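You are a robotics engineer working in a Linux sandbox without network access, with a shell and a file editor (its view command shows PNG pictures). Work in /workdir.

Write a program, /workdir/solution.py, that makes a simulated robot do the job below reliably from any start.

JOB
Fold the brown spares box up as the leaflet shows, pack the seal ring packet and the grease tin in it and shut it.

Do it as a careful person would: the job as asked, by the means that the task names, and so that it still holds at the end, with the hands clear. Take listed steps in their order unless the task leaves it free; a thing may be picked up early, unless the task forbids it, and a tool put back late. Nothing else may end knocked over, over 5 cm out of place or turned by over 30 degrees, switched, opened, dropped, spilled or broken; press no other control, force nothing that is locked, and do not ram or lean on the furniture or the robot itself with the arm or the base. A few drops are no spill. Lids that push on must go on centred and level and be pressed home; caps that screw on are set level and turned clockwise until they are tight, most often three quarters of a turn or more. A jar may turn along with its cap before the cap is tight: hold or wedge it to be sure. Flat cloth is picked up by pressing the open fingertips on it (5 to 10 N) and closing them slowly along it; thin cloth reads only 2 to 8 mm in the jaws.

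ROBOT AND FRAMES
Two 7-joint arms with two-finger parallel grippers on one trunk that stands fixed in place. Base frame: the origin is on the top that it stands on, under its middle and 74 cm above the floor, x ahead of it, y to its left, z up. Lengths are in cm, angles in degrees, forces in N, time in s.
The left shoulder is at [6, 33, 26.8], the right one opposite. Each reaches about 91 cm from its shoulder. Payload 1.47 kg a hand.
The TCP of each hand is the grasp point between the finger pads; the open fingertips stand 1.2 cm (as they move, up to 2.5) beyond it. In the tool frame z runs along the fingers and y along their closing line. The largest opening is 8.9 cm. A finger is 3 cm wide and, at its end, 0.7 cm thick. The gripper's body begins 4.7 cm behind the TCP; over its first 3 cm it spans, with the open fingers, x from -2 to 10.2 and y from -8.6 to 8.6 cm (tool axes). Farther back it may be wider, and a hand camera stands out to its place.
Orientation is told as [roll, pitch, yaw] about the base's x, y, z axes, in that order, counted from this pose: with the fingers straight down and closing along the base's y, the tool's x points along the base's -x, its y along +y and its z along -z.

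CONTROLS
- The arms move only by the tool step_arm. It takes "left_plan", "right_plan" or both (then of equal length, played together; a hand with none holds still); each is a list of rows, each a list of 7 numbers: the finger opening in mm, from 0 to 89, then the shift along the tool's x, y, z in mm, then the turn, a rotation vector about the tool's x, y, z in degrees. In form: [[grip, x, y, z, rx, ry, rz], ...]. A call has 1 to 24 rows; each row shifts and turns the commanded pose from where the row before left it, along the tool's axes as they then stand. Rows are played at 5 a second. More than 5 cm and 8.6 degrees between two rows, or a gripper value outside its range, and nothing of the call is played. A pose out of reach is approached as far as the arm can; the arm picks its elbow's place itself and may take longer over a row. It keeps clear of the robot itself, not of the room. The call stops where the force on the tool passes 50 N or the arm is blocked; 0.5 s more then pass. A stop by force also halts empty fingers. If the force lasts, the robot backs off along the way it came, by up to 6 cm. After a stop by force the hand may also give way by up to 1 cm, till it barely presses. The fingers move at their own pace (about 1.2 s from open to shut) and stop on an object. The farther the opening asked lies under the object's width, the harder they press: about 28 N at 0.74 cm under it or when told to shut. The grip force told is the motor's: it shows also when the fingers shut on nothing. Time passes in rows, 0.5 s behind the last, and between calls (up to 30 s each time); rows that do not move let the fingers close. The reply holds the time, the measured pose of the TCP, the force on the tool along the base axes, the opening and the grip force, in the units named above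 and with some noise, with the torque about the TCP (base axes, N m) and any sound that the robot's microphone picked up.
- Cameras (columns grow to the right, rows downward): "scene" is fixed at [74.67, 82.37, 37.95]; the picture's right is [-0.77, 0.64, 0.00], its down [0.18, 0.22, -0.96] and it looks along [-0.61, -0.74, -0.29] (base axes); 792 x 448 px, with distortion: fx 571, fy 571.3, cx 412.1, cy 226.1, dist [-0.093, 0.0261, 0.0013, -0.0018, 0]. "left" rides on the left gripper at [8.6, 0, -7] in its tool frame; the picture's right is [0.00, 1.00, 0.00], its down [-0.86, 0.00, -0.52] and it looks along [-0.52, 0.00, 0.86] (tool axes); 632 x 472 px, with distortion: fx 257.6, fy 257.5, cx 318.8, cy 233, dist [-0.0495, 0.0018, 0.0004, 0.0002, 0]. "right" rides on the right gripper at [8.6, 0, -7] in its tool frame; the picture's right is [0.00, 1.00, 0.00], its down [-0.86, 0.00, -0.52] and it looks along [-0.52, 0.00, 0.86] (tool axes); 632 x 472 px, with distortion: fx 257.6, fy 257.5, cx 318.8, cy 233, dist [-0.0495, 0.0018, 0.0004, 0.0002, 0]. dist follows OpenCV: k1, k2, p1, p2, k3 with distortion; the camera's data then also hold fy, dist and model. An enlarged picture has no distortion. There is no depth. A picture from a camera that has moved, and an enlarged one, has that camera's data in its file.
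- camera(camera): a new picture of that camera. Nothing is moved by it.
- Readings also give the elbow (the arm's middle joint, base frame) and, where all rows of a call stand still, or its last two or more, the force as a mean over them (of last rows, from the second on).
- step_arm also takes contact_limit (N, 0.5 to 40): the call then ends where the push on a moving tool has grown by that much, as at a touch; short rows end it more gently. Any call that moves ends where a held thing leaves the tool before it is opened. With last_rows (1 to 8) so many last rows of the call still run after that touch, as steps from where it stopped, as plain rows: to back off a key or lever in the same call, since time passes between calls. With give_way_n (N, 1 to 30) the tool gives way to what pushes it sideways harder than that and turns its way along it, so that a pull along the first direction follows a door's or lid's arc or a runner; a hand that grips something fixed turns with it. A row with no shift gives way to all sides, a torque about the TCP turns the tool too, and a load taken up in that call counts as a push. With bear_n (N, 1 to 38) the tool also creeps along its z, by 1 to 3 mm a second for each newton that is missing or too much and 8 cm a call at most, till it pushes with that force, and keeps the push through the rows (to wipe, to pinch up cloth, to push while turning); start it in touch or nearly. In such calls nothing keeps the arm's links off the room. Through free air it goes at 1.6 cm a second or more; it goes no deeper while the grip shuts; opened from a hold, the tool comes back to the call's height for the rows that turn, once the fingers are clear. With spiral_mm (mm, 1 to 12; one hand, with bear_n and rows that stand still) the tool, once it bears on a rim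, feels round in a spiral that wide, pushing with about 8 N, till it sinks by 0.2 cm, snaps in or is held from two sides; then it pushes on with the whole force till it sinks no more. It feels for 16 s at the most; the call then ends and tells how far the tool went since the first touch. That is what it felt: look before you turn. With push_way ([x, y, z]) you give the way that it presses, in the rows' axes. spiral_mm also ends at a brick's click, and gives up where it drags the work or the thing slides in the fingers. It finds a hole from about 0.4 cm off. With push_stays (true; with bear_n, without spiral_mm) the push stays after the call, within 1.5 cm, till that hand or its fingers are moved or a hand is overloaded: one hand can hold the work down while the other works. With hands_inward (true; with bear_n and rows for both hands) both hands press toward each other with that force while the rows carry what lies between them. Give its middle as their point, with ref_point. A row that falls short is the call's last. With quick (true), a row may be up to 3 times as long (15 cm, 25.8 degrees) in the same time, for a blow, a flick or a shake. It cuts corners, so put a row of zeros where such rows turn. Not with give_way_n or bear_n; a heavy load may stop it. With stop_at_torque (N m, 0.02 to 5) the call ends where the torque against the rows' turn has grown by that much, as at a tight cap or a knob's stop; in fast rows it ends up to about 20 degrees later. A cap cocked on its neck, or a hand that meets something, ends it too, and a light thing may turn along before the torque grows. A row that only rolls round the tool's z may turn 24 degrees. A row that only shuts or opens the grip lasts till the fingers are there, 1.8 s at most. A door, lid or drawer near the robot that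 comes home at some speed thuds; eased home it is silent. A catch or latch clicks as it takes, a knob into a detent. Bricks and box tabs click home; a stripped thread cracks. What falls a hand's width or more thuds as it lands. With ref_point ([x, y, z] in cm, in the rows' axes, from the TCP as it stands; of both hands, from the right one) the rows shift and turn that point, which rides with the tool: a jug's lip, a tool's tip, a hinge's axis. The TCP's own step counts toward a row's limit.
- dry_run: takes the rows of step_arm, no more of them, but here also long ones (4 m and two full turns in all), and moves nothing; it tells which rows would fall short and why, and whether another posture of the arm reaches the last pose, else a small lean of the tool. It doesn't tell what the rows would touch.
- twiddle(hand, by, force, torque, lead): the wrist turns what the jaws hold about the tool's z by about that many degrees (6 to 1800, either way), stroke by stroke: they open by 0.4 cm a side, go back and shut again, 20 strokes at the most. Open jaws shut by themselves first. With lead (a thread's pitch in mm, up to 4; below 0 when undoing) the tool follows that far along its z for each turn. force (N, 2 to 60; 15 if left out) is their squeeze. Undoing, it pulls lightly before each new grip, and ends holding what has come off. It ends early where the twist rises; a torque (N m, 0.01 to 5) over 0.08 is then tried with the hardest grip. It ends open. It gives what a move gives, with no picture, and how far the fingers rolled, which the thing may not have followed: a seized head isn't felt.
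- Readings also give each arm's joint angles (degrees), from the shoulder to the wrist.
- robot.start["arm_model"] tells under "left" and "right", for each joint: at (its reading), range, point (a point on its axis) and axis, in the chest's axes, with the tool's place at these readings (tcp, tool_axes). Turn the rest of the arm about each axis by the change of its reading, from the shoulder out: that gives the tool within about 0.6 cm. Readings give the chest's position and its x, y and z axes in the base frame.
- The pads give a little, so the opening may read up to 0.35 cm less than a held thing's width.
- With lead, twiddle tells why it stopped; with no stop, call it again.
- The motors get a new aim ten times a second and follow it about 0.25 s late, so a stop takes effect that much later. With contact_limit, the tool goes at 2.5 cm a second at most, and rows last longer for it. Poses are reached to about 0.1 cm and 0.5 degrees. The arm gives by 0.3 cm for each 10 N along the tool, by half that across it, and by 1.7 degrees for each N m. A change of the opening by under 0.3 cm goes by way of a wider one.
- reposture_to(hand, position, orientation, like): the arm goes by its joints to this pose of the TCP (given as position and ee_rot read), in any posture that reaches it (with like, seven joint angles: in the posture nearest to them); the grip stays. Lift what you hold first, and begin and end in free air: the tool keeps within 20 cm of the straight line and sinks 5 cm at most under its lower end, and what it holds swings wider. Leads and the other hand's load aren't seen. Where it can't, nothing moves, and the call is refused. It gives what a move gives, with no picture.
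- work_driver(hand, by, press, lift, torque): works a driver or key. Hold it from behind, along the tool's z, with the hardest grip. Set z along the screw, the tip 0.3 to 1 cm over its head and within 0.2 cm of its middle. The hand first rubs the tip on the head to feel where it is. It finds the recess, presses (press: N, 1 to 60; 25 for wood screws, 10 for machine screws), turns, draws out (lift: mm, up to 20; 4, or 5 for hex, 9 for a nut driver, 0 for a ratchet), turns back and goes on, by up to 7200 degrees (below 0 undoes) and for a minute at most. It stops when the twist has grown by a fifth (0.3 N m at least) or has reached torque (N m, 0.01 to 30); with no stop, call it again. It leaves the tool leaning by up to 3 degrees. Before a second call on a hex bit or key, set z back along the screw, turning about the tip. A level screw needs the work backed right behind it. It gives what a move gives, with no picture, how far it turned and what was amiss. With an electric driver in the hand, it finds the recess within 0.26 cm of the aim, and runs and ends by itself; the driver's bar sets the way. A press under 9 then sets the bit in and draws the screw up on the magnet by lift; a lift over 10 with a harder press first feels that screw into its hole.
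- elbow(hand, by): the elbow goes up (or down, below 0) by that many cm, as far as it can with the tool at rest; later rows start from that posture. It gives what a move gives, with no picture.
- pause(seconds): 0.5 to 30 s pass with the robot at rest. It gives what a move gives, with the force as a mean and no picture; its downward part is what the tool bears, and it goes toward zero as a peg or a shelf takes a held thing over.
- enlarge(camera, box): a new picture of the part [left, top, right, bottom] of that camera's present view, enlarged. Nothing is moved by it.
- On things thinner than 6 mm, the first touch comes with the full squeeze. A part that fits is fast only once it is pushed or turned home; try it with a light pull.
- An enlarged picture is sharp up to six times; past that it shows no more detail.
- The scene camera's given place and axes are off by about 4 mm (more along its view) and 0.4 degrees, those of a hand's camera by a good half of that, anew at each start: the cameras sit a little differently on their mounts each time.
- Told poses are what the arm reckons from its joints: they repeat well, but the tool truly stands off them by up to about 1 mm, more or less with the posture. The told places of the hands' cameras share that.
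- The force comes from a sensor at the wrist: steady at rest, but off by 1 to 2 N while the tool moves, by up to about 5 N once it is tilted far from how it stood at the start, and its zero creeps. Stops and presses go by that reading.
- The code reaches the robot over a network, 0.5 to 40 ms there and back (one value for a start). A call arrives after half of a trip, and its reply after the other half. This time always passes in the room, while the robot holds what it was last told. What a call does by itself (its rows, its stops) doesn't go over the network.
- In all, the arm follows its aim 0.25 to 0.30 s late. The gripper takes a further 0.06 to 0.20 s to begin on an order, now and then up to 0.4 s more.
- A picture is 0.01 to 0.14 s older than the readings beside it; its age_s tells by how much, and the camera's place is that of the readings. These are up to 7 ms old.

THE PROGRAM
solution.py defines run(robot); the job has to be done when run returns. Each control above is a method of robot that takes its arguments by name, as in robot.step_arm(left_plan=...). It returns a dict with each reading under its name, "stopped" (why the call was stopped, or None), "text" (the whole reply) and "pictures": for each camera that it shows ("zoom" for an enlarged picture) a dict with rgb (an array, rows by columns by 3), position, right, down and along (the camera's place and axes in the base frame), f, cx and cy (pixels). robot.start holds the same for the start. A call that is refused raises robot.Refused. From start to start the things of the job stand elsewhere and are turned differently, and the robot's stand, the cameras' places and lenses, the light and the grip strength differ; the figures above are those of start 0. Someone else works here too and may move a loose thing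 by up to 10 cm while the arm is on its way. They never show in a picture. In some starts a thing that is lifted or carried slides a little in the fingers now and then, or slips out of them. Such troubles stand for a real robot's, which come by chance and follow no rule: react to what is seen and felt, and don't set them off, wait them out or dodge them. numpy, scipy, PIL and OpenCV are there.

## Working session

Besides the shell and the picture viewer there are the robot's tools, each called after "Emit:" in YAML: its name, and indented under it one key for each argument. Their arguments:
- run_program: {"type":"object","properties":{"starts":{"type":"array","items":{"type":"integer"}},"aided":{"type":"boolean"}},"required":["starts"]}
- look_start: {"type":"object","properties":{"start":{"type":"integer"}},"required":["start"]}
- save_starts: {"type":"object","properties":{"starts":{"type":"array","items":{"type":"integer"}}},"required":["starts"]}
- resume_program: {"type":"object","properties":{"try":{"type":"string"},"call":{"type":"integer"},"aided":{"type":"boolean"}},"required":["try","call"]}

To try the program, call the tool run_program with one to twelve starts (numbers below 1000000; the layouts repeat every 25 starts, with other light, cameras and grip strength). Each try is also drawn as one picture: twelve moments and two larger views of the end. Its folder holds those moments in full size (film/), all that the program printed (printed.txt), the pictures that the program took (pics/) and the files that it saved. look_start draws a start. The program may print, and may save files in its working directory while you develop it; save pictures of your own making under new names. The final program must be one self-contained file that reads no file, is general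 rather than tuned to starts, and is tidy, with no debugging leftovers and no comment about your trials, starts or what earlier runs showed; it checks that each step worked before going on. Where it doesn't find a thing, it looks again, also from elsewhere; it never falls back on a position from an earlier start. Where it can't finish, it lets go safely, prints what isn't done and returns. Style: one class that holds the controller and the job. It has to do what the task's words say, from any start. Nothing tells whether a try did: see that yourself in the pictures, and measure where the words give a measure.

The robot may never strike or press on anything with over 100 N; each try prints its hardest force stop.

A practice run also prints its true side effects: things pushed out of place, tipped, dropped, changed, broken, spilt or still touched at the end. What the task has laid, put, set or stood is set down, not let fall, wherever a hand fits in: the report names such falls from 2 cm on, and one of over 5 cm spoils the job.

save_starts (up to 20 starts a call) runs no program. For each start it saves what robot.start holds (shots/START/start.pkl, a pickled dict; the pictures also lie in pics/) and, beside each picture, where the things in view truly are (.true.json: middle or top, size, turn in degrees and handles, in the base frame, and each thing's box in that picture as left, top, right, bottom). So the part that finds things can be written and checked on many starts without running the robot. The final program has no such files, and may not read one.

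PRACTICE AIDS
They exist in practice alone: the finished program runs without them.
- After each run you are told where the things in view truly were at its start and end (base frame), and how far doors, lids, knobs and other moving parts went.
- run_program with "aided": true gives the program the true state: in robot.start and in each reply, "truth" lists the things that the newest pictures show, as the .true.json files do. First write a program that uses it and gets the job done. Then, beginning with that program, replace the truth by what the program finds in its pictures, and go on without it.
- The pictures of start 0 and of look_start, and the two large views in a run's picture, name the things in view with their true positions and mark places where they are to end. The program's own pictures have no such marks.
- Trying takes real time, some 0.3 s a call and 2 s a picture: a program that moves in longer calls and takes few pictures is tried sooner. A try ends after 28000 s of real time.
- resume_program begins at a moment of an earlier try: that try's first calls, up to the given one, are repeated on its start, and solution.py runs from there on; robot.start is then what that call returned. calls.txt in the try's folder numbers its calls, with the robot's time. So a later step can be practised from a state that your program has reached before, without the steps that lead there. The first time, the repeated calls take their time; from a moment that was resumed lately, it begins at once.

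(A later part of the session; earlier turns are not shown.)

Emit:
run_program:
  starts: [36,34,32,40,43,41,37,44]
  aided: true

```text
start 36: the program ran to its end; ended at 1611 s after 951 calls; force stops 0; side effects: none; picture: runs/069_start36/film.png
truly, at the start (base frame, cm): brown spares box middle [17.1, -8.4, 0.2], turned -177.0 degrees; seal ring packet middle [4.1, 18.0, 0.9], turned -76.0 degrees; brown spares box inside top [17.1, -8.5, 0.3], turned -177.0 degrees; grease tin middle [16.6, 26.1, 0.9], turned -47.0 degrees; leaflet middle [44.0, -10.4, 13.3], turned -93.0 degrees; brown spares box left front ear middle [28.2, 4.6, 0.2], turned to -0.0 degrees (shut 90.0, open 0.0); brown spares box left side middle [28.9, -7.7, 0.2], turned to 0.0 degrees (shut 90.0, open 0.0); parts bin middle [49.0, 71.0, 6.3], turned -90.0 degrees; brown spares box left back ear middle [29.6, -19.9, 0.2], turned to 0.0 degrees (shut 90.0, open 0.0); marker pen middle [45.0, 34.0, 0.9], turned -70.0 degrees; brown spares box front wall middle [16.4, 3.9, 0.2], turned to -0.0 degrees (shut 90.0, open 0.0); brown spares box wall top middle [16.2, 6.9, 0.2], turned to -0.0 degrees (shut 90.0, open 0.0); brown spares box inner wall middle [16.0, 9.9, 0.2], turned to -0.0 degrees (shut 90.0, open 0.0); brown spares box back wall middle [17.8, -20.7, 0.2], turned to -0.0 degrees (shut 90.0, open 0.0); brown spares box left lid wing middle [29.3, -32.2, 0.2], turned to 0.0 degrees (shut 90.0, open 0.0)
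truly, at the end (base frame, cm): brown spares box inside top [24.4, -0.1, 0.3], turned -175.0 degrees; brown spares box wall top middle [23.6, 9.4, 5.5], turned to 80.9 degrees (shut 90.0, open 0.0); leaflet middle [44.7, -10.7, 13.3], turned -94.0 degrees; brown spares box lid middle [24.5, -0.6, 5.1], turned to 94.0 degrees (shut 90.0, open 0.0); brown spares box inner wall middle [23.6, 9.1, 3.0], turned to 98.3 degrees (shut 90.0, open 0.0); brown spares box front wall middle [23.5, 9.8, 2.8], turned to 89.5 degrees (shut 90.0, open 0.0); brown spares box lid flap middle [23.6, 8.6, 2.6], turned to 85.9 degrees (shut 90.0, open 0.0); brown spares box right lid wing middle [16.0, -1.0, 3.0], turned to 95.6 degrees (shut 90.0, open 0.0); brown spares box right side middle [15.3, -0.7, 2.8], turned to 89.8 degrees (shut 90.0, open 0.0); brown spares box left lid wing middle [33.1, 0.5, 3.0], turned to 90.0 degrees (shut 90.0, open 0.0); brown spares box left side middle [33.5, 0.9, 2.8], turned to 89.9 degrees (shut 90.0, open 0.0); brown spares box back wall middle [25.3, -9.6, 2.8], turned to 88.1 degrees (shut 90.0, open 0.0)
truly, parts that move: brown spares box left front ear turns from 90 (shut) to 0 (open) degrees: -0 at the start, -24.4 to 154.9 on the way, 89.6 at the end; brown spares box left side turns from 90 (shut) to 0 (open) degrees: 0 at the start, 0 to 145.1 on the way, 89.9 at the end; brown spares box left back ear turns from 90 (shut) to 0 (open) degrees: 0 at the start, -24.4 to 166.3 on the way, 92.8 at the end; brown spares box front wall turns from 90 (shut) to 0 (open) degrees: -0 at the start, -0 to 91.1 on the way, 89.5 at the end; brown spares box wall top turns from 90 (shut) to 0 (open) degrees: -0 at the start, -0.1 to 94.6 on the way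, 80.9 at the end; brown spares box inner wall turns from 90 (shut) to 0 (open) degrees: -0 at the start, -0 to 108.9 on the way, 98.3 at the end; brown spares box back wall turns from 90 (shut) to 0 (open) degrees: -0 at the start, -2.2 to 90.6 on the way, 88.1 at the end; brown spares box left lid wing turns from 90 (shut) to 0 (open) degrees: 0 at the start, 0 to 160.9 on the way, 90 at the end

start 34: the program ran to its end; ended at 1322 s after 791 calls; force stops 0; side effects: none; picture: runs/069_start34/film.png
truly, at the start (base frame, cm): brown spares box middle [21.0, -11.8, 0.2], turned -174.0 degrees; seal ring packet middle [3.9, 12.1, 0.9], turned 53.0 degrees; brown spares box inside top [21.0, -11.9, 0.3], turned -174.0 degrees; grease tin middle [15.0, 18.3, 0.9], turned -152.0 degrees; leaflet middle [47.5, -8.3, 13.3], turned -89.0 degrees; marker pen middle [45.0, 34.0, 0.9], turned -70.0 degrees; brown spares box left side middle [32.8, -10.6, 0.2], turned to 0.0 degrees (shut 90.0, open 0.0); brown spares box left front ear middle [31.5, 1.6, 0.2], turned to -0.0 degrees (shut 90.0, open 0.0); brown spares box left back ear middle [34.0, -22.8, 0.2], turned to 0.0 degrees (shut 90.0, open 0.0); brown spares box inner wall middle [19.2, 6.4, 0.2], turned to -0.0 degrees (shut 90.0, open 0.0); brown spares box front wall middle [19.8, 0.5, 0.2], turned to -0.0 degrees (shut 90.0, open 0.0); brown spares box wall top middle [19.5, 3.5, 0.2], turned to -0.0 degrees (shut 90.0, open 0.0); brown spares box back wall middle [22.3, -24.0, 0.2], turned to -0.0 degrees (shut 90.0, open 0.0); brown spares box left lid wing middle [34.2, -35.0, 0.2], turned to 0.0 degrees (shut 90.0, open 0.0); brown spares box right side middle [9.3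, -13.0, 0.2], turned to 0.0 degrees (shut 90.0, open 0.0); brown spares box lid middle [23.5, -35.8, 0.2], turned to 0.0 degrees (shut 90.0, open 0.0)
truly, at the end (base frame, cm): brown spares box inside top [25.9, 8.9, 0.3], turned -170.0 degrees; brown spares box wall top middle [24.2, 18.2, 5.5], turned to 81.4 degrees (shut 90.0, open 0.0); brown spares box lid middle [26.0, 8.4, 5.1], turned to 94.2 degrees (shut 90.0, open 0.0); brown spares box inner wall middle [24.3, 17.9, 2.9], turned to 97.8 degrees (shut 90.0, open 0.0); brown spares box front wall middle [24.1, 18.6, 2.8], turned to 89.5 degrees (shut 90.0, open 0.0); brown spares box lid flap middle [24.4, 17.4, 2.6], turned to 85.6 degrees (shut 90.0, open 0.0); brown spares box right lid wing middle [17.6, 7.1, 3.0], turned to 93.8 degrees (shut 90.0, open 0.0); brown spares box right side middle [16.9, 7.4, 2.8], turned to 89.7 degrees (shut 90.0, open 0.0); brown spares box back wall middle [27.7, -0.6, 2.8], turned to 87.8 degrees (shut 90.0, open 0.0); brown spares box left lid wing middle [34.5, 10.2, 3.0], turned to 89.8 degrees (shut 90.0, open 0.0); brown spares box left side middle [34.9, 10.7, 2.8], turned to 89.9 degrees (shut 90.0, open 0.0); leaflet middle [47.7, -8.2, 13.3], turned -88.0 degrees; marker pen middle [45.0, 34.0, 0.9], turned -70.0 degrees
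truly, parts that move: brown spares box left side turns from 90 (shut) to 0 (open) degrees: 0 at the start, 0 to 147 on the way, 89.9 at the end; brown spares box left front ear turns from 90 (shut) to 0 (open) degrees: -0 at the start, -28.3 to 151.9 on the way, 89.6 at the end; brown spares box left back ear turns from 90 (shut) to 0 (open) degrees: 0 at the start, -28.3 to 163.1 on the way, 90.6 at the end; brown spares box inner wall turns from 90 (shut) to 0 (open) degrees: -0 at the start, -0 to 109.1 on the way, 97.8 at the end; brown spares box front wall turns from 90 (shut) to 0 (open) degrees: -0 at the start, -0.2 to 91.3 on the way, 89.5 at the end; brown spares box wall top turns from 90 (shut) to 0 (open) degrees: -0 at the start, -0.2 to 96.4 on the way, 81.4 at the end; brown spares box back wall turns from 90 (shut) to 0 (open) degrees: -0 at the start, -1.6 to 90.6 on the way, 87.8 at the end; brown spares box left lid wing turns from 90 (shut) to 0 (open) degrees: 0 at the start, 0 to 163.1 on the way, 89.8 at the end

start 32: the program ran to its end; ended at 1278 s after 755 calls; force stops 1, the hardest at 50 N; side effects: none; picture: runs/069_start32/film.png
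truly, at the start (base frame, cm): brown spares box middle [13.4, 16.4, 0.2], turned 2.0 degrees; seal ring packet middle [13.9, -13.6, 0.9], turned 168.0 degrees; brown spares box inside top [13.4, 16.5, 0.3], turned 2.0 degrees; brown spares box right side middle [25.2, 16.7, 0.2], turned to 0.0 degrees (shut 90.0, open 0.0); brown spares box right front ear middle [25.6, 4.5, 0.2], turned to -0.0 degrees (shut 90.0, open 0.0); brown spares box right back ear middle [24.8, 29.0, 0.2], turned to 0.0 degrees (shut 90.0, open 0.0); brown spares box front wall middle [13.8, 4.0, 0.2], turned to -0.0 degrees (shut 90.0, open 0.0); brown spares box wall top middle [13.9, 1.0, 0.2], turned to -0.0 degrees (shut 90.0, open 0.0); brown spares box inner wall middle [14.0, -1.9, 0.2], turned to -0.0 degrees (shut 90.0, open 0.0); brown spares box back wall middle [13.0, 28.7, 0.2], turned to -0.0 degrees (shut 90.0, open 0.0)
truly, at the end (base frame, cm): brown spares box inside top [25.3, -6.0, 0.3], turned -12.0 degrees; brown spares box wall top middle [23.3, -15.3, 5.5], turned to 80.9 degrees (shut 90.0, open 0.0); brown spares box lid middle [25.4, -5.5, 5.2], turned to 93.4 degrees (shut 90.0, open 0.0); brown spares box right front ear middle [29.4, -16.6, 2.8], turned to 89.6 degrees (shut 90.0, open 0.0); brown spares box inner wall middle [23.4, -15.0, 2.9], turned to 98.2 degrees (shut 90.0, open 0.0); brown spares box lid flap middle [23.5, -14.5, 2.8], turned to 86.5 degrees (shut 90.0, open 0.0); brown spares box front wall middle [23.2, -15.7, 2.8], turned to 89.5 degrees (shut 90.0, open 0.0); brown spares box right lid wing middle [33.9, -7.7, 3.1], turned to 90.1 degrees (shut 90.0, open 0.0); brown spares box right side middle [34.2, -8.1, 2.8], turned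 to 89.6 degrees (shut 90.0, open 0.0); brown spares box back wall middle [27.3, 3.3, 2.8], turned to 88.0 degrees (shut 90.0, open 0.0); brown spares box left lid wing middle [17.0, -4.0, 3.1], turned to 93.9 degrees (shut 90.0, open 0.0); brown spares box left side middle [16.3, -4.3, 2.8], turned to 89.6 degrees (shut 90.0, open 0.0)
truly, parts that move: brown spares box right side turns from 90 (shut) to 0 (open) degrees: 0 at the start, 0 to 144.6 on the way, 89.6 at the end; brown spares box right front ear turns from 90 (shut) to 0 (open) degrees: -0 at the start, -23 to 152.1 on the way, 89.6 at the end; brown spares box right back ear turns from 90 (shut) to 0 (open) degrees: 0 at the start, -23 to 164.4 on the way, 92.3 at the end; brown spares box front wall turns from 90 (shut) to 0 (open) degrees: -0 at the start, -0 to 91.4 on the way, 89.5 at the end; brown spares box wall top turns from 90 (shut) to 0 (open) degrees: -0 at the start, -0.2 to 97.3 on the way, 80.9 at the end; brown spares box inner wall turns from 90 (shut) to 0 (open) degrees: -0 at the start, -0 to 108.4 on the way, 98.2 at the end; brown spares box back wall turns from 90 (shut) to 0 (open) degrees: -0 at the start, -1.9 to 90.6 on the way, 88 at the end; brown spares box right lid wing turns from 90 (shut) to 0 (open) degrees: 0 at the start, 0 to 162 on the way, 90.1 at the end

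start 40: the program ran to its end; ended at 1843 s after 1011 calls; force stops 0; side effects: none; picture: runs/069_start40/film.png
truly, at the start (base frame, cm): brown spares box middle [11.2, -15.7, 0.2], turned 2.0 degrees; seal ring packet middle [18.9, -43.7, 0.9], turned 54.0 degrees; brown spares box inside top [11.2, -15.5, 0.3], turned 2.0 degrees; grease tin middle [7.6, -53.0, 0.9], turned 102.0 degrees; brown spares box right back ear middle [22.5, -3.0, 0.2], turned to 0.0 degrees (shut 90.0, open 0.0); brown spares box right side middle [23.0, -15.2, 0.2], turned to 0.0 degrees (shut 90.0, open 0.0); brown spares box right lid wing middle [21.0, 9.2, 0.2], turned to 0.0 degrees (shut 90.0, open 0.0); brown spares box right front ear middle [23.5, -27.5, 0.2], turned to -0.0 degrees (shut 90.0, open 0.0); brown spares box back wall middle [10.7, -3.4, 0.2], turned to -0.0 degrees (shut 90.0, open 0.0)
truly, at the end (base frame, cm): brown spares box middle [20.8, -6.2, 0.2], turned -7.0 degrees; seal ring packet middle [18.0, -8.1, 1.2], turned -6.0 degrees; brown spares box inside top [20.8, -6.1, 0.3], turned -7.0 degrees; grease tin middle [25.5, -5.0, 1.2], turned -131.0 degrees; brown spares box lid flap middle [24.6, 26.5, 6.2], turned to 75.1 degrees (shut 90.0, open 0.0); brown spares box left lid wing middle [15.1, 18.4, 4.2], turned to 93.2 degrees (shut 90.0, open 0.0); brown spares box lid middle [23.6, 17.5, 2.1], turned to 12.1 degrees (shut 90.0, open 0.0); brown spares box right lid wing middle [32.2, 16.4, 4.2], turned to 89.5 degrees (shut 90.0, open 0.0); brown spares box right front ear middle [25.9, -16.3, 2.8], turned to 89.6 degrees (shut 90.0, open 0.0); brown spares box right side middle [29.9, -7.3, 2.8], turned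 to 89.4 degrees (shut 90.0, open 0.0); brown spares box wall top middle [19.7, -15.5, 5.5], turned to 80.7 degrees (shut 90.0, open 0.0); brown spares box left back ear middle [15.6, 3.7, 2.9], turned to 91.5 degrees (shut 90.0, open 0.0); brown spares box inner wall middle [19.8, -15.2, 3.0], turned to 98.4 degrees (shut 90.0, open 0.0); brown spares box front wall middle [19.7, -15.9, 2.8], turned to 89.5 degrees (shut 90.0, open 0.0); brown spares box back wall middle [22.2, 6.0, 0.2], turned to 0.0 degrees (shut 90.0, open 0.0); brown spares box right back ear middle [28.1, 1.9, 2.8], turned to 96.8 degrees (shut 90.0, open 0.0)
truly, parts that move: brown spares box right back ear turns from 90 (shut) to 0 (open) degrees: 0 at the start, -16.4 to 168.9 on the way, 96.8 at the end; brown spares box right side turns from 90 (shut) to 0 (open) degrees: 0 at the start, 0 to 142.2 on the way, 89.4 at the end; brown spares box right lid wing turns from 90 (shut) to 0 (open) degrees: 0 at the start, 0 to 161 on the way, 89.5 at the end; brown spares box right front ear turns from 90 (shut) to 0 (open) degrees: -0 at the start, -16.5 to 148.1 on the way, 89.6 at the end; brown spares box back wall turns from 90 (shut) to 0 (open) degrees: -0 at the start, -2.1 to 90.2 on the way, 0 at the end; brown spares box lid flap turns from 90 (shut) to 0 (open) degrees: 0 at the start, -0.5 to 130.9 on the way, 75.1 at the end; brown spares box lid turns from 90 (shut) to 0 (open) degrees: 0 at the start, -3.4 to 55.9 on the way, 12.1 at the end; brown spares box front wall turns from 90 (shut) to 0 (open) degrees: -0 at the start, -0 to 91.3 on the way, 89.5 at the end

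start 43: the program ran to its end; ended at 1619 s after 929 calls; force stops 0; side effects: none; picture: runs/069_start43/film.png
truly, at the start (base frame, cm): brown spares box middle [15.2, -12.4, 0.2], turned -177.0 degrees; seal ring packet middle [2.4, 15.1, 0.9], turned -104.0 degrees; brown spares box inside top [15.2, -12.5, 0.3], turned -177.0 degrees; leaflet middle [44.1, -8.8, 13.3], turned -102.0 degrees; marker pen middle [45.0, 34.0, 0.9], turned -70.0 degrees; brown spares box left front ear middle [26.4, 0.4, 0.2], turned to -0.0 degrees (shut 90.0, open 0.0); brown spares box left back ear middle [27.6, -24.0, 0.2], turned to 0.0 degrees (shut 90.0, open 0.0); brown spares box left lid wing middle [27.2, -36.3, 0.2], turned to 0.0 degrees (shut 90.0, open 0.0); brown spares box left side middle [27.0, -11.8, 0.2], turned to 0.0 degrees (shut 90.0, open 0.0); brown spares box inner wall middle [14.3, 5.9, 0.2], turned to -0.0 degrees (shut 90.0, open 0.0); brown spares box wall top middle [14.4, 2.9, 0.2], turned to -0.0 degrees (shut 90.0, open 0.0); brown spares box front wall middle [14.6, -0.1, 0.2], turned to -0.0 degrees (shut 90.0, open 0.0); brown spares box back wall middle [15.8, -24.7, 0.2], turned to -0.0 degrees (shut 90.0, open 0.0); brown spares box lid middle [16.4, -36.5, 0.2], turned to 0.0 degrees (shut 90.0, open 0.0)
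truly, at the end (base frame, cm): brown spares box inside top [25.5, 11.8, 0.3], turned 177.0 degrees; brown spares box wall top middle [26.0, 21.3, 5.5], turned to 80.7 degrees (shut 90.0, open 0.0); brown spares box lid middle [25.5, 11.3, 5.2], turned to 93.4 degrees (shut 90.0, open 0.0); brown spares box inner wall middle [26.0, 20.9, 3.0], turned to 98.4 degrees (shut 90.0, open 0.0); brown spares box lid flap middle [26.0, 20.5, 2.8], turned to 86.5 degrees (shut 90.0, open 0.0); brown spares box front wall middle [26.0, 21.6, 2.8], turned to 89.5 degrees (shut 90.0, open 0.0); brown spares box right lid wing middle [17.0, 12.0, 3.1], turned to 94.6 degrees (shut 90.0, open 0.0); brown spares box right side middle [16.4, 12.4, 2.8], turned to 89.6 degrees (shut 90.0, open 0.0); brown spares box back wall middle [25.0, 2.2, 2.8], turned to 88.1 degrees (shut 90.0, open 0.0); brown spares box left lid wing middle [34.2, 11.1, 3.1], turned to 89.9 degrees (shut 90.0, open 0.0); leaflet middle [47.1, -10.1, 13.3], turned -94.0 degrees; brown spares box left side middle [34.7, 11.5, 2.8], turned to 89.7 degrees (shut 90.0, open 0.0); marker pen middle [45.0, 34.0, 0.9], turned -70.0 degrees
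truly, parts that move: brown spares box left front ear turns from 90 (shut) to 0 (open) degrees: -0 at the start, -25 to 155.4 on the way, 89.6 at the end; brown spares box left back ear turns from 90 (shut) to 0 (open) degrees: 0 at the start, -25 to 167.4 on the way, 92.8 at the end; brown spares box left lid wing turns from 90 (shut) to 0 (open) degrees: 0 at the start, 0 to 160.6 on the way, 89.9 at the end; brown spares box left side turns from 90 (shut) to 0 (open) degrees: 0 at the start, 0 to 145.3 on the way, 89.7 at the end; brown spares box inner wall turns from 90 (shut) to 0 (open) degrees: -0 at the start, -0 to 109.1 on the way, 98.4 at the end; brown spares box wall top turns from 90 (shut) to 0 (open) degrees: -0 at the start, -0.2 to 93.9 on the way, 80.7 at the end; brown spares box front wall turns from 90 (shut) to 0 (open) degrees: -0 at the start, -0 to 91.2 on the way, 89.5 at the end; brown spares box back wall turns from 90 (shut) to 0 (open) degrees: -0 at the start, -1.8 to 90.7 on the way, 88.1 at the end

start 41: the program ran to its end; ended at 1835 s after 1110 calls; force stops 0; side effects: none; picture: runs/069_start41/film.png
truly, at the start (base frame, cm): brown spares box middle [20.1, -8.2, 0.2], turned 175.0 degrees; seal ring packet middle [7.4, 17.1, 0.9], turned 114.0 degrees; brown spares box inside top [20.1, -8.3, 0.3], turned 175.0 degrees; grease tin middle [33.3, 19.6, 0.9], turned 16.0 degrees; leaflet middle [50.0, -9.5, 13.3], turned -89.0 degrees; marker pen middle [45.0, 34.0, 0.9], turned -70.0 degrees; brown spares box left side middle [31.9, -9.2, 0.2], turned to 0.0 degrees (shut 90.0, open 0.0); brown spares box left front ear middle [32.9, 3.1, 0.2], turned to -0.0 degrees (shut 90.0, open 0.0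); brown spares box left back ear middle [30.8, -21.4, 0.2], turned to 0.0 degrees (shut 90.0, open 0.0); brown spares box front wall middle [21.1, 4.1, 0.2], turned to -0.0 degrees (shut 90.0, open 0.0); brown spares box wall top middle [21.4, 7.1, 0.2], turned to -0.0 degrees (shut 90.0, open 0.0); brown spares box inner wall middle [21.6, 10.0, 0.2], turned to -0.0 degrees (shut 90.0, open 0.0); brown spares box back wall middle [19.1, -20.4, 0.2], turned to -0.0 degrees (shut 90.0, open 0.0); brown spares box left lid wing middle [28.8, -33.5, 0.2], turned to 0.0 degrees (shut 90.0, open 0.0); brown spares box right side middle [8.3, -7.2, 0.2], turned to 0.0 degrees (shut 90.0, open 0.0); brown spares box right front ear middle [9.4, 5.1, 0.2], turned to -0.0 degrees (shut 90.0, open 0.0)
truly, at the end (base frame, cm): brown spares box inside top [24.8, 5.9, 0.3], turned -173.0 degrees; brown spares box wall top middle [23.7, 15.3, 5.5], turned to 81.7 degrees (shut 90.0, open 0.0); brown spares box lid middle [24.9, 5.5, 5.1], turned to 92.9 degrees (shut 90.0, open 0.0); brown spares box inner wall middle [23.7, 15.0, 2.9], turned to 97.4 degrees (shut 90.0, open 0.0); brown spares box front wall middle [23.6, 15.7, 2.8], turned to 89.5 degrees (shut 90.0, open 0.0); brown spares box lid flap middle [23.8, 14.6, 2.6], turned to 87.1 degrees (shut 90.0, open 0.0); brown spares box right lid wing middle [16.3, 4.7, 3.0], turned to 94.2 degrees (shut 90.0, open 0.0); brown spares box right side middle [15.7, 4.9, 2.8], turned to 89.5 degrees (shut 90.0, open 0.0); brown spares box back wall middle [26.0, -3.6, 2.8], turned to 89.1 degrees (shut 90.0, open 0.0); brown spares box left lid wing middle [33.5, 6.8, 3.0], turned to 89.6 degrees (shut 90.0, open 0.0);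 brown spares box left side middle [33.9, 7.2, 2.8], turned to 89.8 degrees (shut 90.0, open 0.0); leaflet middle [50.0, -9.5, 13.3], turned -89.0 degrees; marker pen middle [45.1, 34.0, 0.9], turned -69.0 degrees
truly, parts that move: brown spares box left side turns from 90 (shut) to 0 (open) degrees: 0 at the start, 0 to 142.6 on the way, 89.8 at the end; brown spares box left front ear turns from 90 (shut) to 0 (open) degrees: -0 at the start, -17.5 to 154.8 on the way, 89.6 at the end; brown spares box left back ear turns from 90 (shut) to 0 (open) degrees: 0 at the start, -17.5 to 164.8 on the way, 92.5 at the end; brown spares box front wall turns from 90 (shut) to 0 (open) degrees: -0 at the start, -0 to 90.9 on the way, 89.5 at the end; brown spares box wall top turns from 90 (shut) to 0 (open) degrees: -0 at the start, -0 to 97.2 on the way, 81.7 at the end; brown spares box inner wall turns from 90 (shut) to 0 (open) degrees: -0 at the start, -0 to 108.5 on the way, 97.4 at the end; brown spares box back wall turns from 90 (shut) to 0 (open) degrees: -0 at the start, -1.8 to 90.6 on the way, 89.1 at the end; brown spares box left lid wing turns from 90 (shut) to 0 (open) degrees: 0 at the start, 0 to 160 on the way, 89.6 at the end

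start 37: the program ran to its end; ended at 793 s after 485 calls; force stops 0; side effects: none; picture: runs/069_start37/film.png
truly, at the start (base frame, cm): brown spares box middle [17.0, 12.5, 0.2], turned 12.0 degrees; seal ring packet middle [23.8, -17.8, 0.9], turned -8.0 degrees; brown spares box inside top [17.0, 12.7, 0.3], turned 12.0 degrees; grease tin middle [14.2, -21.4, 0.9], turned -93.0 degrees; brown spares box right side middle [28.6, 14.9, 0.2], turned to 0.0 degrees (shut 90.0, open 0.0); brown spares box right front ear middle [31.1, 2.9, 0.2], turned to -0.0 degrees (shut 90.0, open 0.0); brown spares box right back ear middle [26.1, 26.9, 0.2], turned to 0.0 degrees (shut 90.0, open 0.0); brown spares box inner wall middle [20.8, -5.4, 0.2], turned to -0.0 degrees (shut 90.0, open 0.0); brown spares box wall top middle [20.2, -2.5, 0.2], turned to -0.0 degrees (shut 90.0, open 0.0); brown spares box front wall middle [19.6, 0.4, 0.2], turned to -0.0 degrees (shut 90.0, open 0.0); brown spares box back wall middle [14.5, 24.6, 0.2], turned to -0.0 degrees (shut 90.0, open 0.0); brown spares box right lid wing middle [22.6, 38.7, 0.2], turned to 0.0 degrees (shut 90.0, open 0.0)
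truly, at the end (base frame, cm): brown spares box middle [25.3, 2.5, 0.2], turned -13.0 degrees; seal ring packet middle [-1.5, -16.5, 0.9], turned 0.0 degrees; brown spares box inside top [25.4, 2.6, 0.3], turned -13.0 degrees; grease tin middle [22.5, -32.0, 0.9], turned -104.0 degrees; brown spares box wall top middle [23.2, -6.7, 5.6], turned to 75.0 degrees (shut 90.0, open 0.0); brown spares box right front ear middle [29.3, -8.1, 2.9], turned to 89.5 degrees (shut 90.0, open 0.0); brown spares box right side middle [34.3, 0.3, 2.8], turned to 88.3 degrees (shut 90.0, open 0.0); brown spares box inner wall middle [23.3, -5.9, 3.1], turned to 95.7 degrees (shut 90.0, open 0.0); brown spares box front wall middle [23.1, -7.0, 2.8], turned to 89.1 degrees (shut 90.0, open 0.0); brown spares box right lid wing middle [41.5, 23.8, 0.2], turned to 0.0 degrees (shut 90.0, open 0.0); brown spares box right back ear middle [33.6, 9.9, 2.9], turned to 92.8 degrees (shut 90.0, open 0.0); brown spares box lid middle [30.9, 25.9, 0.2], turned to -0.0 degrees (shut 90.0, open 0.0); brown spares box left front ear middle [17.0, -5.2, 2.9], turned to 89.5 degrees (shut 90.0, open 0.0); brown spares box back wall middle [28.2, 14.5, 0.2], turned to 0.0 degrees (shut 90.0, open 0.0); brown spares box left side middle [16.3, 4.6, 2.8], turned to 88.3 degrees (shut 90.0, open 0.0); brown spares box left back ear middle [21.3, 12.8, 2.9], turned to 93.3 degrees (shut 90.0, open 0.0)
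truly, parts that move: brown spares box right side turns from 90 (shut) to 0 (open) degrees: 0 at the start, 0 to 143.4 on the way, 88.3 at the end; brown spares box right front ear turns from 90 (shut) to 0 (open) degrees: -0 at the start, -19.9 to 155 on the way, 89.5 at the end; brown spares box right back ear turns from 90 (shut) to 0 (open) degrees: 0 at the start, -19.8 to 163.2 on the way, 92.8 at the end; brown spares box inner wall turns from 90 (shut) to 0 (open) degrees: -0 at the start, -0.9 to 103 on the way, 95.7 at the end; brown spares box wall top turns from 90 (shut) to 0 (open) degrees: -0 at the start, -0 to 96.5 on the way, 75 at the end; brown spares box front wall turns from 90 (shut) to 0 (open) degrees: -0 at the start, -0 to 102.7 on the way, 89.1 at the end; brown spares box back wall turns from 90 (shut) to 0 (open) degrees: -0 at the start, -0.3 to 0.8 on the way, 0 at the end; brown spares box right lid wing turns from 90 (shut) to 0 (open) degrees: 0 at the start, 0 to 0 on the way, 0 at the end

start 44: the program ran to its end; ended at 1115 s after 689 calls; force stops 0; side effects: none; picture: runs/069_start44/film.png
truly, at the start (base frame, cm): brown spares box middle [19.4, 16.8, 0.2], turned -4.0 degrees; seal ring packet middle [16.1, -20.3, 0.9], turned 100.0 degrees; brown spares box inside top [19.4, 17.0, 0.3], turned -4.0 degrees; grease tin middle [2.4, -11.1, 0.9], turned 144.0 degrees; brown spares box right side middle [31.2, 16.0, 0.2], turned to -0.0 degrees (shut 90.0, open 0.0); brown spares box right front ear middle [30.4, 3.8, 0.2], turned to -0.0 degrees (shut 90.0, open 0.0); brown spares box right back ear middle [32.0, 28.3, 0.2], turned to 0.0 degrees (shut 90.0, open 0.0); brown spares box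 front wall middle [18.6, 4.5, 0.2], turned to -0.0 degrees (shut 90.0, open 0.0); brown spares box back wall middle [20.3, 29.1, 0.2], turned to -0.0 degrees (shut 90.0, open 0.0); brown spares box wall top middle [18.4, 1.6, 0.2], turned to -0.0 degrees (shut 90.0, open 0.0); brown spares box inner wall middle [18.2, -1.4, 0.2], turned to -0.0 degrees (shut 90.0, open 0.0); brown spares box right lid wing middle [31.9, 40.5, 0.2], turned to 0.0 degrees (shut 90.0, open 0.0); brown spares box left side middle [7.6, 17.7, 0.2], turned to 0.0 degrees (shut 90.0, open 0.0); brown spares box lid middle [21.1, 40.9, 0.2], turned to 0.0 degrees (shut 90.0, open 0.0)
truly, at the end (base frame, cm): brown spares box inside top [24.5, -5.9, 0.3], turned -13.0 degrees; brown spares box wall top middle [22.4, -15.2, 5.5], turned to 82.2 degrees (shut 90.0, open 0.0); brown spares box lid middle [24.6, -5.4, 5.3], turned to 93.0 degrees (shut 90.0, open 0.0); brown spares box left lid wing middle [16.2, -3.8, 3.2], turned to 94.7 degrees (shut 90.0, open 0.0); brown spares box left side middle [15.5, -4.0, 2.8], turned to 89.6 degrees (shut 90.0, open 0.0); brown spares box lid flap middle [22.6, -14.4, 2.9], turned to 86.8 degrees (shut 90.0, open 0.0); brown spares box inner wall middle [22.5, -14.8, 2.9], turned to 97.0 degrees (shut 90.0, open 0.0); brown spares box front wall middle [22.3, -15.5, 2.8], turned to 89.5 degrees (shut 90.0, open 0.0); brown spares box back wall middle [26.6, 3.5, 2.8], turned to 87.9 degrees (shut 90.0, open 0.0); brown spares box right lid wing middle [33.0, -7.6, 3.2], turned to 89.9 degrees (shut 90.0, open 0.0); brown spares box right side middle [33.4, -8.1, 2.8], turned to 89.7 degrees (shut 90.0, open 0.0)
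truly, parts that move: brown spares box right side turns from 90 (shut) to 0 (open) degrees: -0 at the start, -0 to 143.1 on the way, 89.7 at the end; brown spares box right front ear turns from 90 (shut) to 0 (open) degrees: -0 at the start, -19 to 152.7 on the way, 89.6 at the end; brown spares box right back ear turns from 90 (shut) to 0 (open) degrees: 0 at the start, -19 to 165.3 on the way, 91.6 at the end; brown spares box front wall turns from 90 (shut) to 0 (open) degrees: -0 at the start, -0 to 91.3 on the way, 89.5 at the end; brown spares box back wall turns from 90 (shut) to 0 (open) degrees: -0 at the start, -0.9 to 90.5 on the way, 87.9 at the end; brown spares box wall top turns from 90 (shut) to 0 (open) degrees: -0 at the start, -0 to 97.5 on the way, 82.2 at the end; brown spares box inner wall turns from 90 (shut) to 0 (open) degrees: -0 at the start, -0 to 102 on the way, 97 at the end; brown spares box right lid wing turns from 90 (shut) to 0 (open) degrees: 0 at the start, 0 to 161.1 on the way, 89.9 at the end
```

```bash
cd /workdir; dev/c 069 40,37,43,36,41,32,34,44 | cut -c1-300
```

```text
== 40 #17 @11,-16,2 
move box: r-1.1 #40 @19,-8,3 
move box: r1.2 #70 @21,-6,2 #102 fS=48/51 nS=56/52 
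move box: #175 @21,-6,-18 #209 nS=78/78 nFE=89/87 
move box: #340 @21,-6,0 #397 @21,-5,-5 FW=91/90 WT=28/78 IW=90/101 fS=90/89 fFE=90/90 nS=90/89 
raise wings: rf #520 @23,-6,-4 fG=61/61 
move box: #538 @21,-6,0 rf #574 BW=3/4 nG=53/52 
move box: #652 @21,-6,-6 #682 FL=75/75 fG=96/90 
pack packet: r0.4 #720 
shut lid: r1.4 touch780 !a wing does not go in. #789 BW=0/5 L=34/20 FL=58/75 
far wing: #809 BW=0/0 L=34/15 fG=103/90 disturbed 801 [1.1 4.4 6.] #828 disturbed 817 [0.2 1.6 0.5] #846 disturbed 838 [1. 10.4 3.2] #866 disturbed 856 [1. 10.8 4.5] r1.4 #882 disturbed 876 [-0.9 2.1 0.5] !things are not where they were seen. #886 
far wing: r1.4 #907 disturbed 895 [1.2 17.4 6.] #938 disturbed 920 [1. 2.1 5.] #959 disturbed 949 [1. 10.4 4.] #980 disturbed 970 [1. 10.4 3.] #1002 disturbed 993 [1.2 17.4 6.5] !things are not where they were seen. #1009 END t1843 real 1689 cpu 190
== 37 #16 @17,12,12 
move box: #171 @25,-6,0 rf #200 nS=79/80 nFE=88/85 
roll front wall over: !an ear is in the way. SHORT 336 ["rm cant take that pose from this posture; short by 0.0 cm and 3.0 degrees)"] #346 @25,2,-10 FW=58/55 WT=33/36 fS=74/71 nS=70/71 
roll front wall over: !the front wall is not doubled up. #395 FW=92/89 WT=45/71 IW=24/103 fS=92/89 nS=88/89 nFE=88/90 
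lock front wall: #484 WT=45/75 END t792 real 768 cpu 53
== 43 #16 @15,-12,183 
set packet aside: r-0.1 BUMP 91 leaflet [2.1 -1.1 0. 1.2] step_arm [37.2 -57.4 -17.9 138.8 -15.1 97.1 25.7] [37.2  BUMP 92 leaflet [0.9 -0.2 0. 0.4] step_arm [37.2 -57.5 -17.8 138.8 -15.1 97.1 25.7] [37.2  touch93 The seal ring packet touched something on its way down. #103 
move box: r0.9 rf #127 @16,-4,173 
move box: #147 @17,3,164 
move box: #168 @18,9,153 
move box: #184 @18,11,147 #215 fS=49/52 nS=52/51 nBE=0/-4 
move box: #286 @25,9,150 #308 disturbed 300 [-8.1 4. -29.] r1.3 #332 nS=78/79 nFE=88/87 
move box: #354 @22,6,168 nS=78/83 #378 fS=82/81 fFE=88/89 
move box: #421 @22,-0,168 fS=82/86 #448 nS=78/76 nBE=96/94 
move box: #494 @24,9,168 #542 FW=90/90 WT=90/73 IW=90/106 fS=90/88 nS=88/88 
move box: #632 @20,9,162 #664 BW=3/4 fG=46/52 nG=52/52 
move box: #682 @25,15,162 r1.3 rf #710 fG=95/95 
move box: #730 @22,6,174 #763 nG=94/95 
move box: #783 @17,6,186 #820 FL=76/72 fG=95/90 
pack packet: r0.8 #842 
move box: #885 @25,12,174 r-0.3 #927 BW=90/88 L=91/93 FL=89/86 s[-0.4 0.4] g[-0.6 0.1] The box is folded, packed and shut. END t1619 real 1492 cpu 161
== 36 #17 @17,-8,184 
move box: #134 @18,3,182 
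move box: #157 @20,9,182 #187 fS=50/52 nS=52/51 
move box: #262 @23,0,168 BUMP 278 leaflet [0.7 -0.3 0. -0.2] step_arm [137.1 24. -88.2 155.6 -133.4 -41.1 -139.8] [ #290 @24,-2,165 fFE=0/-1 nS=75/75 nFE=98/95 
move box: #310 @21,6,174 nS=75/86 #335 fS=82/81 fFE=89/88 
move box: r1.2 #377 @23,-6,168 fS=80/85 rf #409 nS=82/78 nBE=96/95 
move box: #453 @22,9,174 
set packet aside: disturbed 461 [-0.1 0. 0.4] [-0. 0. 0.5] #467 
set packet aside: disturbed 472 [-0.1 0.1 0.2] [-0.1 0.1 0.5] #477 #526 err[0.5 -0.2 -1.1] FW=90/90 WT=90/75 IW=90/104 fS=94/89 nFE=90/90 
move box: #617 @23,12,162 nS=86/90 #649 err[0.5 -0.1 -0.8] BW=3/4 fG=52/51 nG=50/52 
near wing: #696 disturbed 688 [-5.1 7.6 -8.] #716 disturbed 706 [0.9 62.3 5.5] r0.8 #738 disturbed 730 [0.2 54.9 4.] r1.2 #769 nG=97/96 
move box: #788 @22,6,179 #819 FL=75/72 fG=96/90 
pack tin: disturbed 847 [-0.4 0. 0.5] [0.1 -1.7 -5.5] disturbed 855 [-0.5 -0.2 0.8] [-0. 1.8 10.5] #876 
move box: r0.7 #894 @24,0,180 r0.9 rf #949 @25,0,185 BW=89/88 L=87/94 FL=89/86 s[-0.8 -0.2] g[-0.6 0.3] The box is folded, packed and shut. END t1611 real 1487 cpu 157
== 41 #16 @20,-8,175 
far side: #74 @18,-9,186 fS=56/56 
near side: rf #118 disturbed 111 [-6. 0. 5.4] #134 disturbed 128 [5.2 -38.6 -6.5] #152 disturbed 144 [-5.4 -1.6 3.5] #175 disturbed 165 [-5.5 -0.8 1.] #193 disturbed 185 [6.2 -38.1 2.4] !things are not where they were seen. #197 
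set tin aside: disturbed 243 [-0.3 0. 0.2] [-1.5 -0.3 1.] disturbed 248 [-0.4 0.1 0.8] [1.7 0.3 -0.5] disturbed 255 [-0.6 0.1 1.2] [-1.7 0.1 8.5] disturbed 260 [-0.6 0. 1.] [1.8 -0.1 -12.5] #284 
move box: #327 @23,-3,180 #355 nFE=-13/-12 disturbed 345 [-14. 1.5 -52.] #385 nS=79/82 nFE=89/88 
far front ear: #404 disturbed 395 [-7.3 6.5 -57.4] #429 fS=82/80 fFE=89/88 
near back ear: #468 nBE=-12/-12 disturbed 459 [-5.4 -21.2 -14.] #480 disturbed 475 [-5. -38.8 -6.] #497 disturbed 488 [-1.5 -20.8 10.5] #515 disturbed 502 [-1.1 -23.4 9.] rf r1.4 #548 nBE=96/93 
move box: #665 @25,6,180 #718 
move box: #737 @24,6,156 #770 BW=4/4 fG=50/51 nG=50/51 
move box: #790 @24,9,174 rf #821 fG=92/94 
near wing: #842 disturbed 834 [0.1 31.2 17.2] #860 disturbed 852 [-3.1 29.1 29.9] #877 disturbed 870 [0. 22.6 24.] #906 nG=94/94 
move box: #924 @25,6,180 #949 FL=72/72 fG=92/90 
pack packet: #966 disturbed 959 [-0.1 -2.2 -0.2] [5.7 -1.6 -0.5] #992 
pack tin: disturbed 1000 [-0.2 0.1 0.8] [-1.6 -0.2 -3.5] disturbed 1005 [-0.7 0.1 1.4] [1.6 0.2 12.] disturbed 1012 [-0.2 -0.1 0.] [-0.7 -0.1 -1.] disturbed 1017 [-0.4 0.1 0.5] [0.7 0.1 1.] #1044 
move box: #1062 @25,6,186 #1107 BW=90/89 L=91/93 FL=89/87 nS=88/90 nBE=96/90 The box is folded, packed and shut. END t1834 real 1695 cpu 166
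== 32 #16 @13,16,2 
move box: r-0.8 #89 @18,8,2 
move box: rf #112 @22,-3,3 
move box: #129 @24,-6,4 
roll front wall over: r1.0 FORCE388 !stopped in row 1 (left hand): the force on the tool passed i #395 @22,-6,3 FW=54/52 WT=68/56 IW=15/32 
move box: #700 @25,-6,-12 #751 BW=90/88 L=91/93 FL=89/86 nBE=96/91 The box is folded, packed and shut. END t1278 real 1214 cpu 73
== 34 #15 @21,-12,186 
move box: #113 @21,0,188 
move box: #129 @21,5,187 #161 fS=48/52 nS=53/50 
near front ear: r1.0 #231 nFE=-9/-10 disturbed 221 [-17.1 1.1 -25.] r1.3 #258 nS=79/80 nFE=92/90 
move box: #383 @22,6,180 #435 FW=91/90 WT=103/75 IW=90/104 fFE=90/90 nS=90/88 
move box: #520 @24,6,156 fS=88/90 #550 BW=4/4 fG=52/51 nG=51/52 
move box: #568 @24,9,174 #597 fG=102/96 
near wing: #616 disturbed 609 [-4.7 28.8 22.] #646 nG=93/94 
move box: #742 @25,9,187 #791 @26,9,190 BW=89/88 L=91/94 FL=89/86 nBE=96/91 s[-0.6 0.1] g[-1.1 -0.1] The box is folded, packed and shut. END t1321 real 1252 cpu 100
== 44 #16 @19,17,-4 
move box: #61 @24,7,-1 s[0.4 0.3] #91 fS=54/52 nS=53/52 s[0.5 0.2] 
move box: #160 @25,0,0 #190 nS=77/77 nFE=90/89 
roll front wall over: r1.4 !the front wall is not doubled up. #342 @23,0,-8 FW=92/90 WT=32/79 IW=46/100 fS=94/89 fFE=89/90 nS=86/89 
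move box: #435 @25,-6,0 #467 BW=4/4 fG=52/52 nG=52/51 
pack tin: disturbed 579 [-0.1 0.1 -0.1] [-0.6 0.9 -14.] disturbed 588 [0.3 -0.2 0.6] [0.6 -0.9 16.5] #615 
move box: #635 @25,-6,-12 #689 WT=32/82 IW=46/97 BW=88/88 L=90/93 FL=75/87 The box is folded, packed and shut. END t1115 real 1077 cpu 77
```

```bash
cd /workdir && dev/f 069_start37 "ROLL THE" 1 75 | cut -c1-150; dev/f 069_start32 "ROLL THE" 1 30 | cut -c1-150
```

```text
ROLL THE FRONT WALL OVER
  room 1.6 [(r, (5, 180, 15)), (l)]
314 l[-0.6 0.1 0.2] g32.4 [-0. 0.1 0.3]
315 l[-0.4 0.1 0.3] g2.7 fS=90 [-0. 0.2 -0.3]
316 l[-0.5 0.2 -0.1] r[0.1 0.1 0.2] g2.7 BW=-5 fS=84 B=5 [-0. 0.2 -0.3]
317 r[-0.2 -0.1 -0.1] [-0. 0.2 -0.3]
318 l[-0.4 5. -0.4] r[-0.3 -6.3 1.3] [0.1 0.5 -0.3]
319 l[-1. 1.1 -0.4] r[0.2 -1.4 0.1] g2.7 FW=84 WT=7 IW=6 BW=-0 fS=90 nFE=89 B=0 [-0. 0.2 -0.3]
320 l[-3.7 12.1 5.2] r[3.7 -10.6 9.] FW=91 WT=15 IW=3 fFE=114 nFE=101 [-1. 1.8 -7.2]
321 l[-4.3 7.7 2.] r[-1.2 -13.4 24.2] WT=18 [-0.9 1.9 -7.2]
323 l[-0.4 20.2 3.5] r[1.2 -18.9 14.4] WT=66 fFE=134 nFE=106 [-1.1 3.4 -13.]
324 l[-0.5 0. 0.4] r[-0.3 -4.2 11.9] g37.1 WT=57 fFE=110 nFE=98 [-0.9 4.2 -14.8]
325 l[-1.3 -0.1 0.4] r[-0.4 -4.2 11.8] [-0.9 4.2 -14.8]
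326 l[-0.9 0.2 4.] r[-0.5 -4.2 11.8] [-0.9 4.2 -14.8]
327 l[-1.4 1.3 9.7] r[-0.4 -4.2 11.9] [-0.9 4.2 -14.8]
328 l[-2.2 2.2 15.9] r[-0.5 -4. 11.8] [-0.9 4.2 -14.8]
329 l[-1.3 0.9 15.7] r[-0.5 -4.1 11.8] [-0.9 4.2 -14.8]
330 l[0.1 2.8 15.6] r[-1.2 -0.5 2.8] g60.8 FW=88 WT=39 fS=85 fFE=90 nFE=90 [-0.5 4.3 -13.5]
331 l[-0.3 1.9 14.7] r[-0.7 -1. 5.7] g56.6 WT=48 [-0.5 4.2 -13.5]
332 l[-0.3 2.1 15.7] r[-1.7 -1.9 5.5] g47.6 FW=91 WT=43 fFE=94 nFE=94 [-0.5 4.2 -13.5]
333 l[0. 1.9 15.4] r[-2.2 -4.2 8.1] g39.8 fFE=100 nFE=98 [-0.5 4.2 -13.5]
334 l[-0.1 1.7 15.5] r[-3.9 -6.3 16.3] g35.9 WT=57 IW=6 fFE=114 nFE=111 [-0.5 4.2 -13.5]
335 l[-0.3 1.7 15.4] r[-9.8 -2.7 32.] g38.6 WT=70 IW=11 [-0.5 4.2 -13.5]
Trying to roll the front wall over: an ear is in the way.
   SHORT 336 ["rm cant take that pose from this posture; short by 0.0 cm and 3.0 degrees)"]
  #346 t598 [25.2 2.1 -10.4] err [0.2 -0.2 0.] FW=58/55 WT=33/36 fS=74/71 nS=70/71
ROLL THE FRONT WALL OVER
  room 2.7 [(r, (5, 0, 15)), (l)]
359 l[-0.2 0.1 0.2] g32.0 [-0.2 0.2 -0.]
360 l[-0.2 0.2 -0.1] g2.7 fS=90 [0.1 0.1 0.5]
361 l[1.9 9.1 0.5] r[-1. -11.3 6.7] FW=91 WT=53 fFE=115 nS=74 nFE=107 [0.1 0.7 -1.2]
362 l[2.3 8.5 0.1] r[-3.5 -12.2 18.5] WT=67 fFE=117 nS=78 nFE=113 [0.1 0.8 -1.2]
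363 l[1.1 8.4 1.1] r[-2.5 -11.9 20.8] WT=70 [0.1 0.8 -1.2]
364 l[1.2 9.7 0.2] r[-4.4 -11.8 24.5] WT=74 IW=-1 nS=81 nFE=116 [0.1 0.8 -1.2]
366 l[5.4 15.3 -0.2] r[-3.5 -11.4 16.6] WT=72 IW=8 fFE=142 nS=84 nFE=110 [0.2 1.7 -4.1]
367 l[-0. 0.2 -0.2] r[-0.5 -3.1 9.4] g46.8 WT=76 fFE=110 [0.1 1.5 -3.5]
368 l[-0.2 0.5 0.1] r[-0.4 -2.2 8.1] WT=79 nS=87 [0.1 1.5 -3.5]
369 l[-0.6 0.1 4.] r[-0.3 -2.1 7.9] [0.1 1.6 -3.5]
370 l[-1.5 1. 10.3] r[-0.3 -2.1 7.8] [0.1 1.6 -3.5]
371 l[-1.3 -0.4 13.2] r[-0.5 -1.9 7.8] [0.1 1.6 -3.5]
372 l[-1.1 -0.5 13.8] r[-1.2 1.9 4.7] g60.8 FW=83 WT=87 fS=88 fFE=89 nFE=91 [0.1 1.6 -3.5]
373 l[-0.9 -0.4 13.6] r[-2.2 3.5 11.8] g56.6 WT=82 IW=35 [0.1 1.6 -3.5]
374 l[-1. -0.4 13.7] r[0. 2.7 6.4] g48.0 FW=85 WT=75 IW=59 [0.1 1.6 -3.5]
375 l[-1. -0.4 13.6] r[-0.5 3.7 3.7] g39.8 FW=88 WT=86 IW=61 [0.1 1.5 -3.5]
376 l[-1. -0.3 13.4] r[-0.6 2.9 4.2] g35.9 WT=96 nS=90 [0.1 1.5 -3.5]
377 l[-1.3 -0.3 13.4] r[-0.5 10.1 12.1] g37.4 IW=64 fS=90 [0.1 1.5 -3.5]
378 l[0.2 -4.9 11.9] r[-0.8 14.1 10.7] g24.2 [0. 0.7 -3.5]
379 l[0.2 -5.4 12.] r[-0.6 13.6 12.2] g20.7 WT=85 IW=80 [0. 0.4 -3.5]
380 l[0.4 -5.1 12.1] r[-0.5 13.1 12.2] g20.3 [0. 0.4 -3.5]
381 l[0.3 -4.4 12.] r[-0.2 2.5 0.] g25.4 IW=77 [0. 0.5 -3.5]
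382 l[-0.1 -2.1 13.1] r[0.8 -2.5 0.9] g17.2 WT=76 IW=94 [0. 0.5 -3.5]
383 l[-0.1 -1.5 13.2] r[0.4 2.1 0.3] g21.1 WT=78 IW=87 [0. 0.5 -3.5]
384 l[0.1 -0.9 13.2] r[0.3 -2.6 2.1] g15.2 WT=73 IW=100 [0.1 0.5 -3.]
385 l[0.1 -0.9 13.4] r[-0.3 -0.1 0.3] g19.1 IW=103 [0.1 0.5 -3.]
Trying to roll the front wall over: the front wall is not doubled up.
  #395 t681 [25.4 2.1 -13.1] err [0.2 -0.3 0.2] FW=92/89 WT=45/71 IW=24/103 fS=92/89 nS=88/89 nFE=88/90
LOCK THE FRONT WALL
  room 3.0 [(r, 0), (l)]
406 r[-0. -0.4 -0.1] [-0.2 0.3 -0.2]
407 r[-0.2 -4. 10.3] [-0.2 0.3 -0.2]
408 r[-0.5 -5. 13.4] [-0.2 0.3 -0.2]
409 r[0.6 -4.8 15.5] [-0.2 0.3 -0.2]
410 r[0. -0.5 -0.1] [-0.2 0.3 -0.2]
411 r[0.1 -0.3 -0.3] [-0.2 0.3 -0.2]
412 r[0.1 -3.9 10.2] [-0.2 0.3 -0.2]
413 r[0. -5. 13.5] [-0.2 0.3 -0.2]
414 r[-0.9 -3.7 15.4] [-0.2 0.3 -0.2]
415 r[0.2 -0.5 -0.4] [-0.1 0.3 -0.2]
416 r[0.1 -0.2 -0.2] [-0.1 0.3 -0.2]
417 r[-0.4 -3.2 8.4] [-0.1 0.3 -0.2]
418 r[-0.2 -4.5 14.8] [-0.1 0.3 -0.2]
419 r[0.4 -0.3 -0.4] IW=101 [-0.1 0.3 -0.2]
  #425 t720 [25.4 2.1 -13.1] err [0.1 -0.3 0.2] 
LOCK THE FRONT WALL
  room 3.0 [(r, 90), (l)]
ROLL THE FRONT WALL OVER
  room 1.0 [(r, (5, 180, 0)), (l)]
362 l[0.2 0.2 -0.1] g32.0 [0. 0.1 0.1]
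363 l[0.2 0.4 -0.2] g2.8 fS=90 [0.1 0.1 0.1]
364 l[0.1 0.1 -0.6] r[-0.1 0.2 0.] g2.8 BW=-5 fS=85 B=5 [0.1 0.1 0.1]
365 r[-0.3 -1.2 0.] [0.1 0.1 0.1]
366 l[0.5 5.8 -0.3] r[-0.5 -5.9 -0.1] [0.2 0.4 0.1]
367 l[0.4 1.6 -0.9] r[-0.2 -1.3 0.5] g3.3 FW=84 WT=8 IW=7 BW=0 fS=90 fFE=89 B=0 [0.1 0.1 0.1]
368 l[-2.9 7.8 0.6] r[4.2 -9.9 9.9] FW=91 WT=25 fFE=112 [-0.9 1.4 -7.3]
369 l[-2.9 8.6 1.1] r[2.2 -6.7 18.3] WT=41 fFE=114 [-0.9 1.4 -7.3]
370 l[-2.8 8. 0.9] r[2.5 -3.5 18.7] WT=51 fFE=110 [-0.9 1.4 -7.3]
371 l[-2.4 6.6 0.7] r[1.7 -1.2 19.4] WT=64 fFE=104 [-0.9 1.4 -7.3]
372 l[-2.4 6.2 -0.3] r[1.6 -1.2 19.7] [-0.8 1.4 -7.3]
374 l[-1.8 4.3 0.1] r[1. -4.7 8.5] WT=68 IW=18 [-0.8 1.4 -7.3]
375 l[0.3 0.3 -0.1] r[1.4 -1.8 5.3] g36.0 WT=71 IW=16 fFE=101 [-0.7 1.5 -7.3]
376 l[0.3 0.4 0.1] r[1.2 -1.1 4.5] WT=73 fFE=96 nS=86 [-0.8 1.6 -7.9]
377 l[0.3 1.3 2.9] r[1.2 -1.1 4.4] [-0.8 1.6 -7.9]
378 l[-1.1 4.1 12.1] r[1.2 -1.1 4.3] [-0.8 1.6 -7.9]
379 l[-0.7 1.2 11.4] r[1.2 -0.9 4.2] [-0.8 1.6 -7.9]
380 l[-0.9 2.1 14.2] r[1.2 -0.9 4.2] [-0.8 1.6 -7.9]
381 l[-0.4 -0.7 13.3] r[1.1 -1. 4.2] IW=13 [-0.8 1.6 -7.9]
382 l[-0.5 -0.5 13.3] r[-0.9 0.9 4.] g60.0 FW=88 WT=77 IW=11 fS=88 fFE=89 [-0.8 1.6 -7.9]
383 l[-0.6 -0.5 13.2] r[-2.4 2.4 9.2] g56.5 WT=94 IW=18 nS=90 [-0.8 1.6 -7.9]
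384 l[-0.5 -0.6 13.1] r[-1.7 2.2 7.1] g48.5 WT=96 IW=34 [-0.8 1.6 -7.9]
385 l[-0.5 -0.6 13.2] r[-0.6 2.9 7.4] g40.5 IW=44 fS=90 [-0.8 1.6 -7.9]
386 l[-0.5 -0.7 13.1] r[0.6 3.2 4.2] g36.5 IW=60 [-0.8 1.6 -7.9]
387 l[-0.4 -0.7 13.] r[-0. 10.4 12.] g38.0 IW=63 [-0.8 1.6 -7.9]
   STOP 388 step_arm stopped in row 1 (left hand): the force on the tool passed its limit at 50 N (the readings are from after the l[-0.2 0. 1.4]z2.7 
388 r[0.4 0.1 0.] g24.5 [-1.8 0.5 -0.5]
Trying to roll the front wall over: stopped in row 1 (left hand): the force on the tool passed its limit at 50 N (the readings are from after the stop
```

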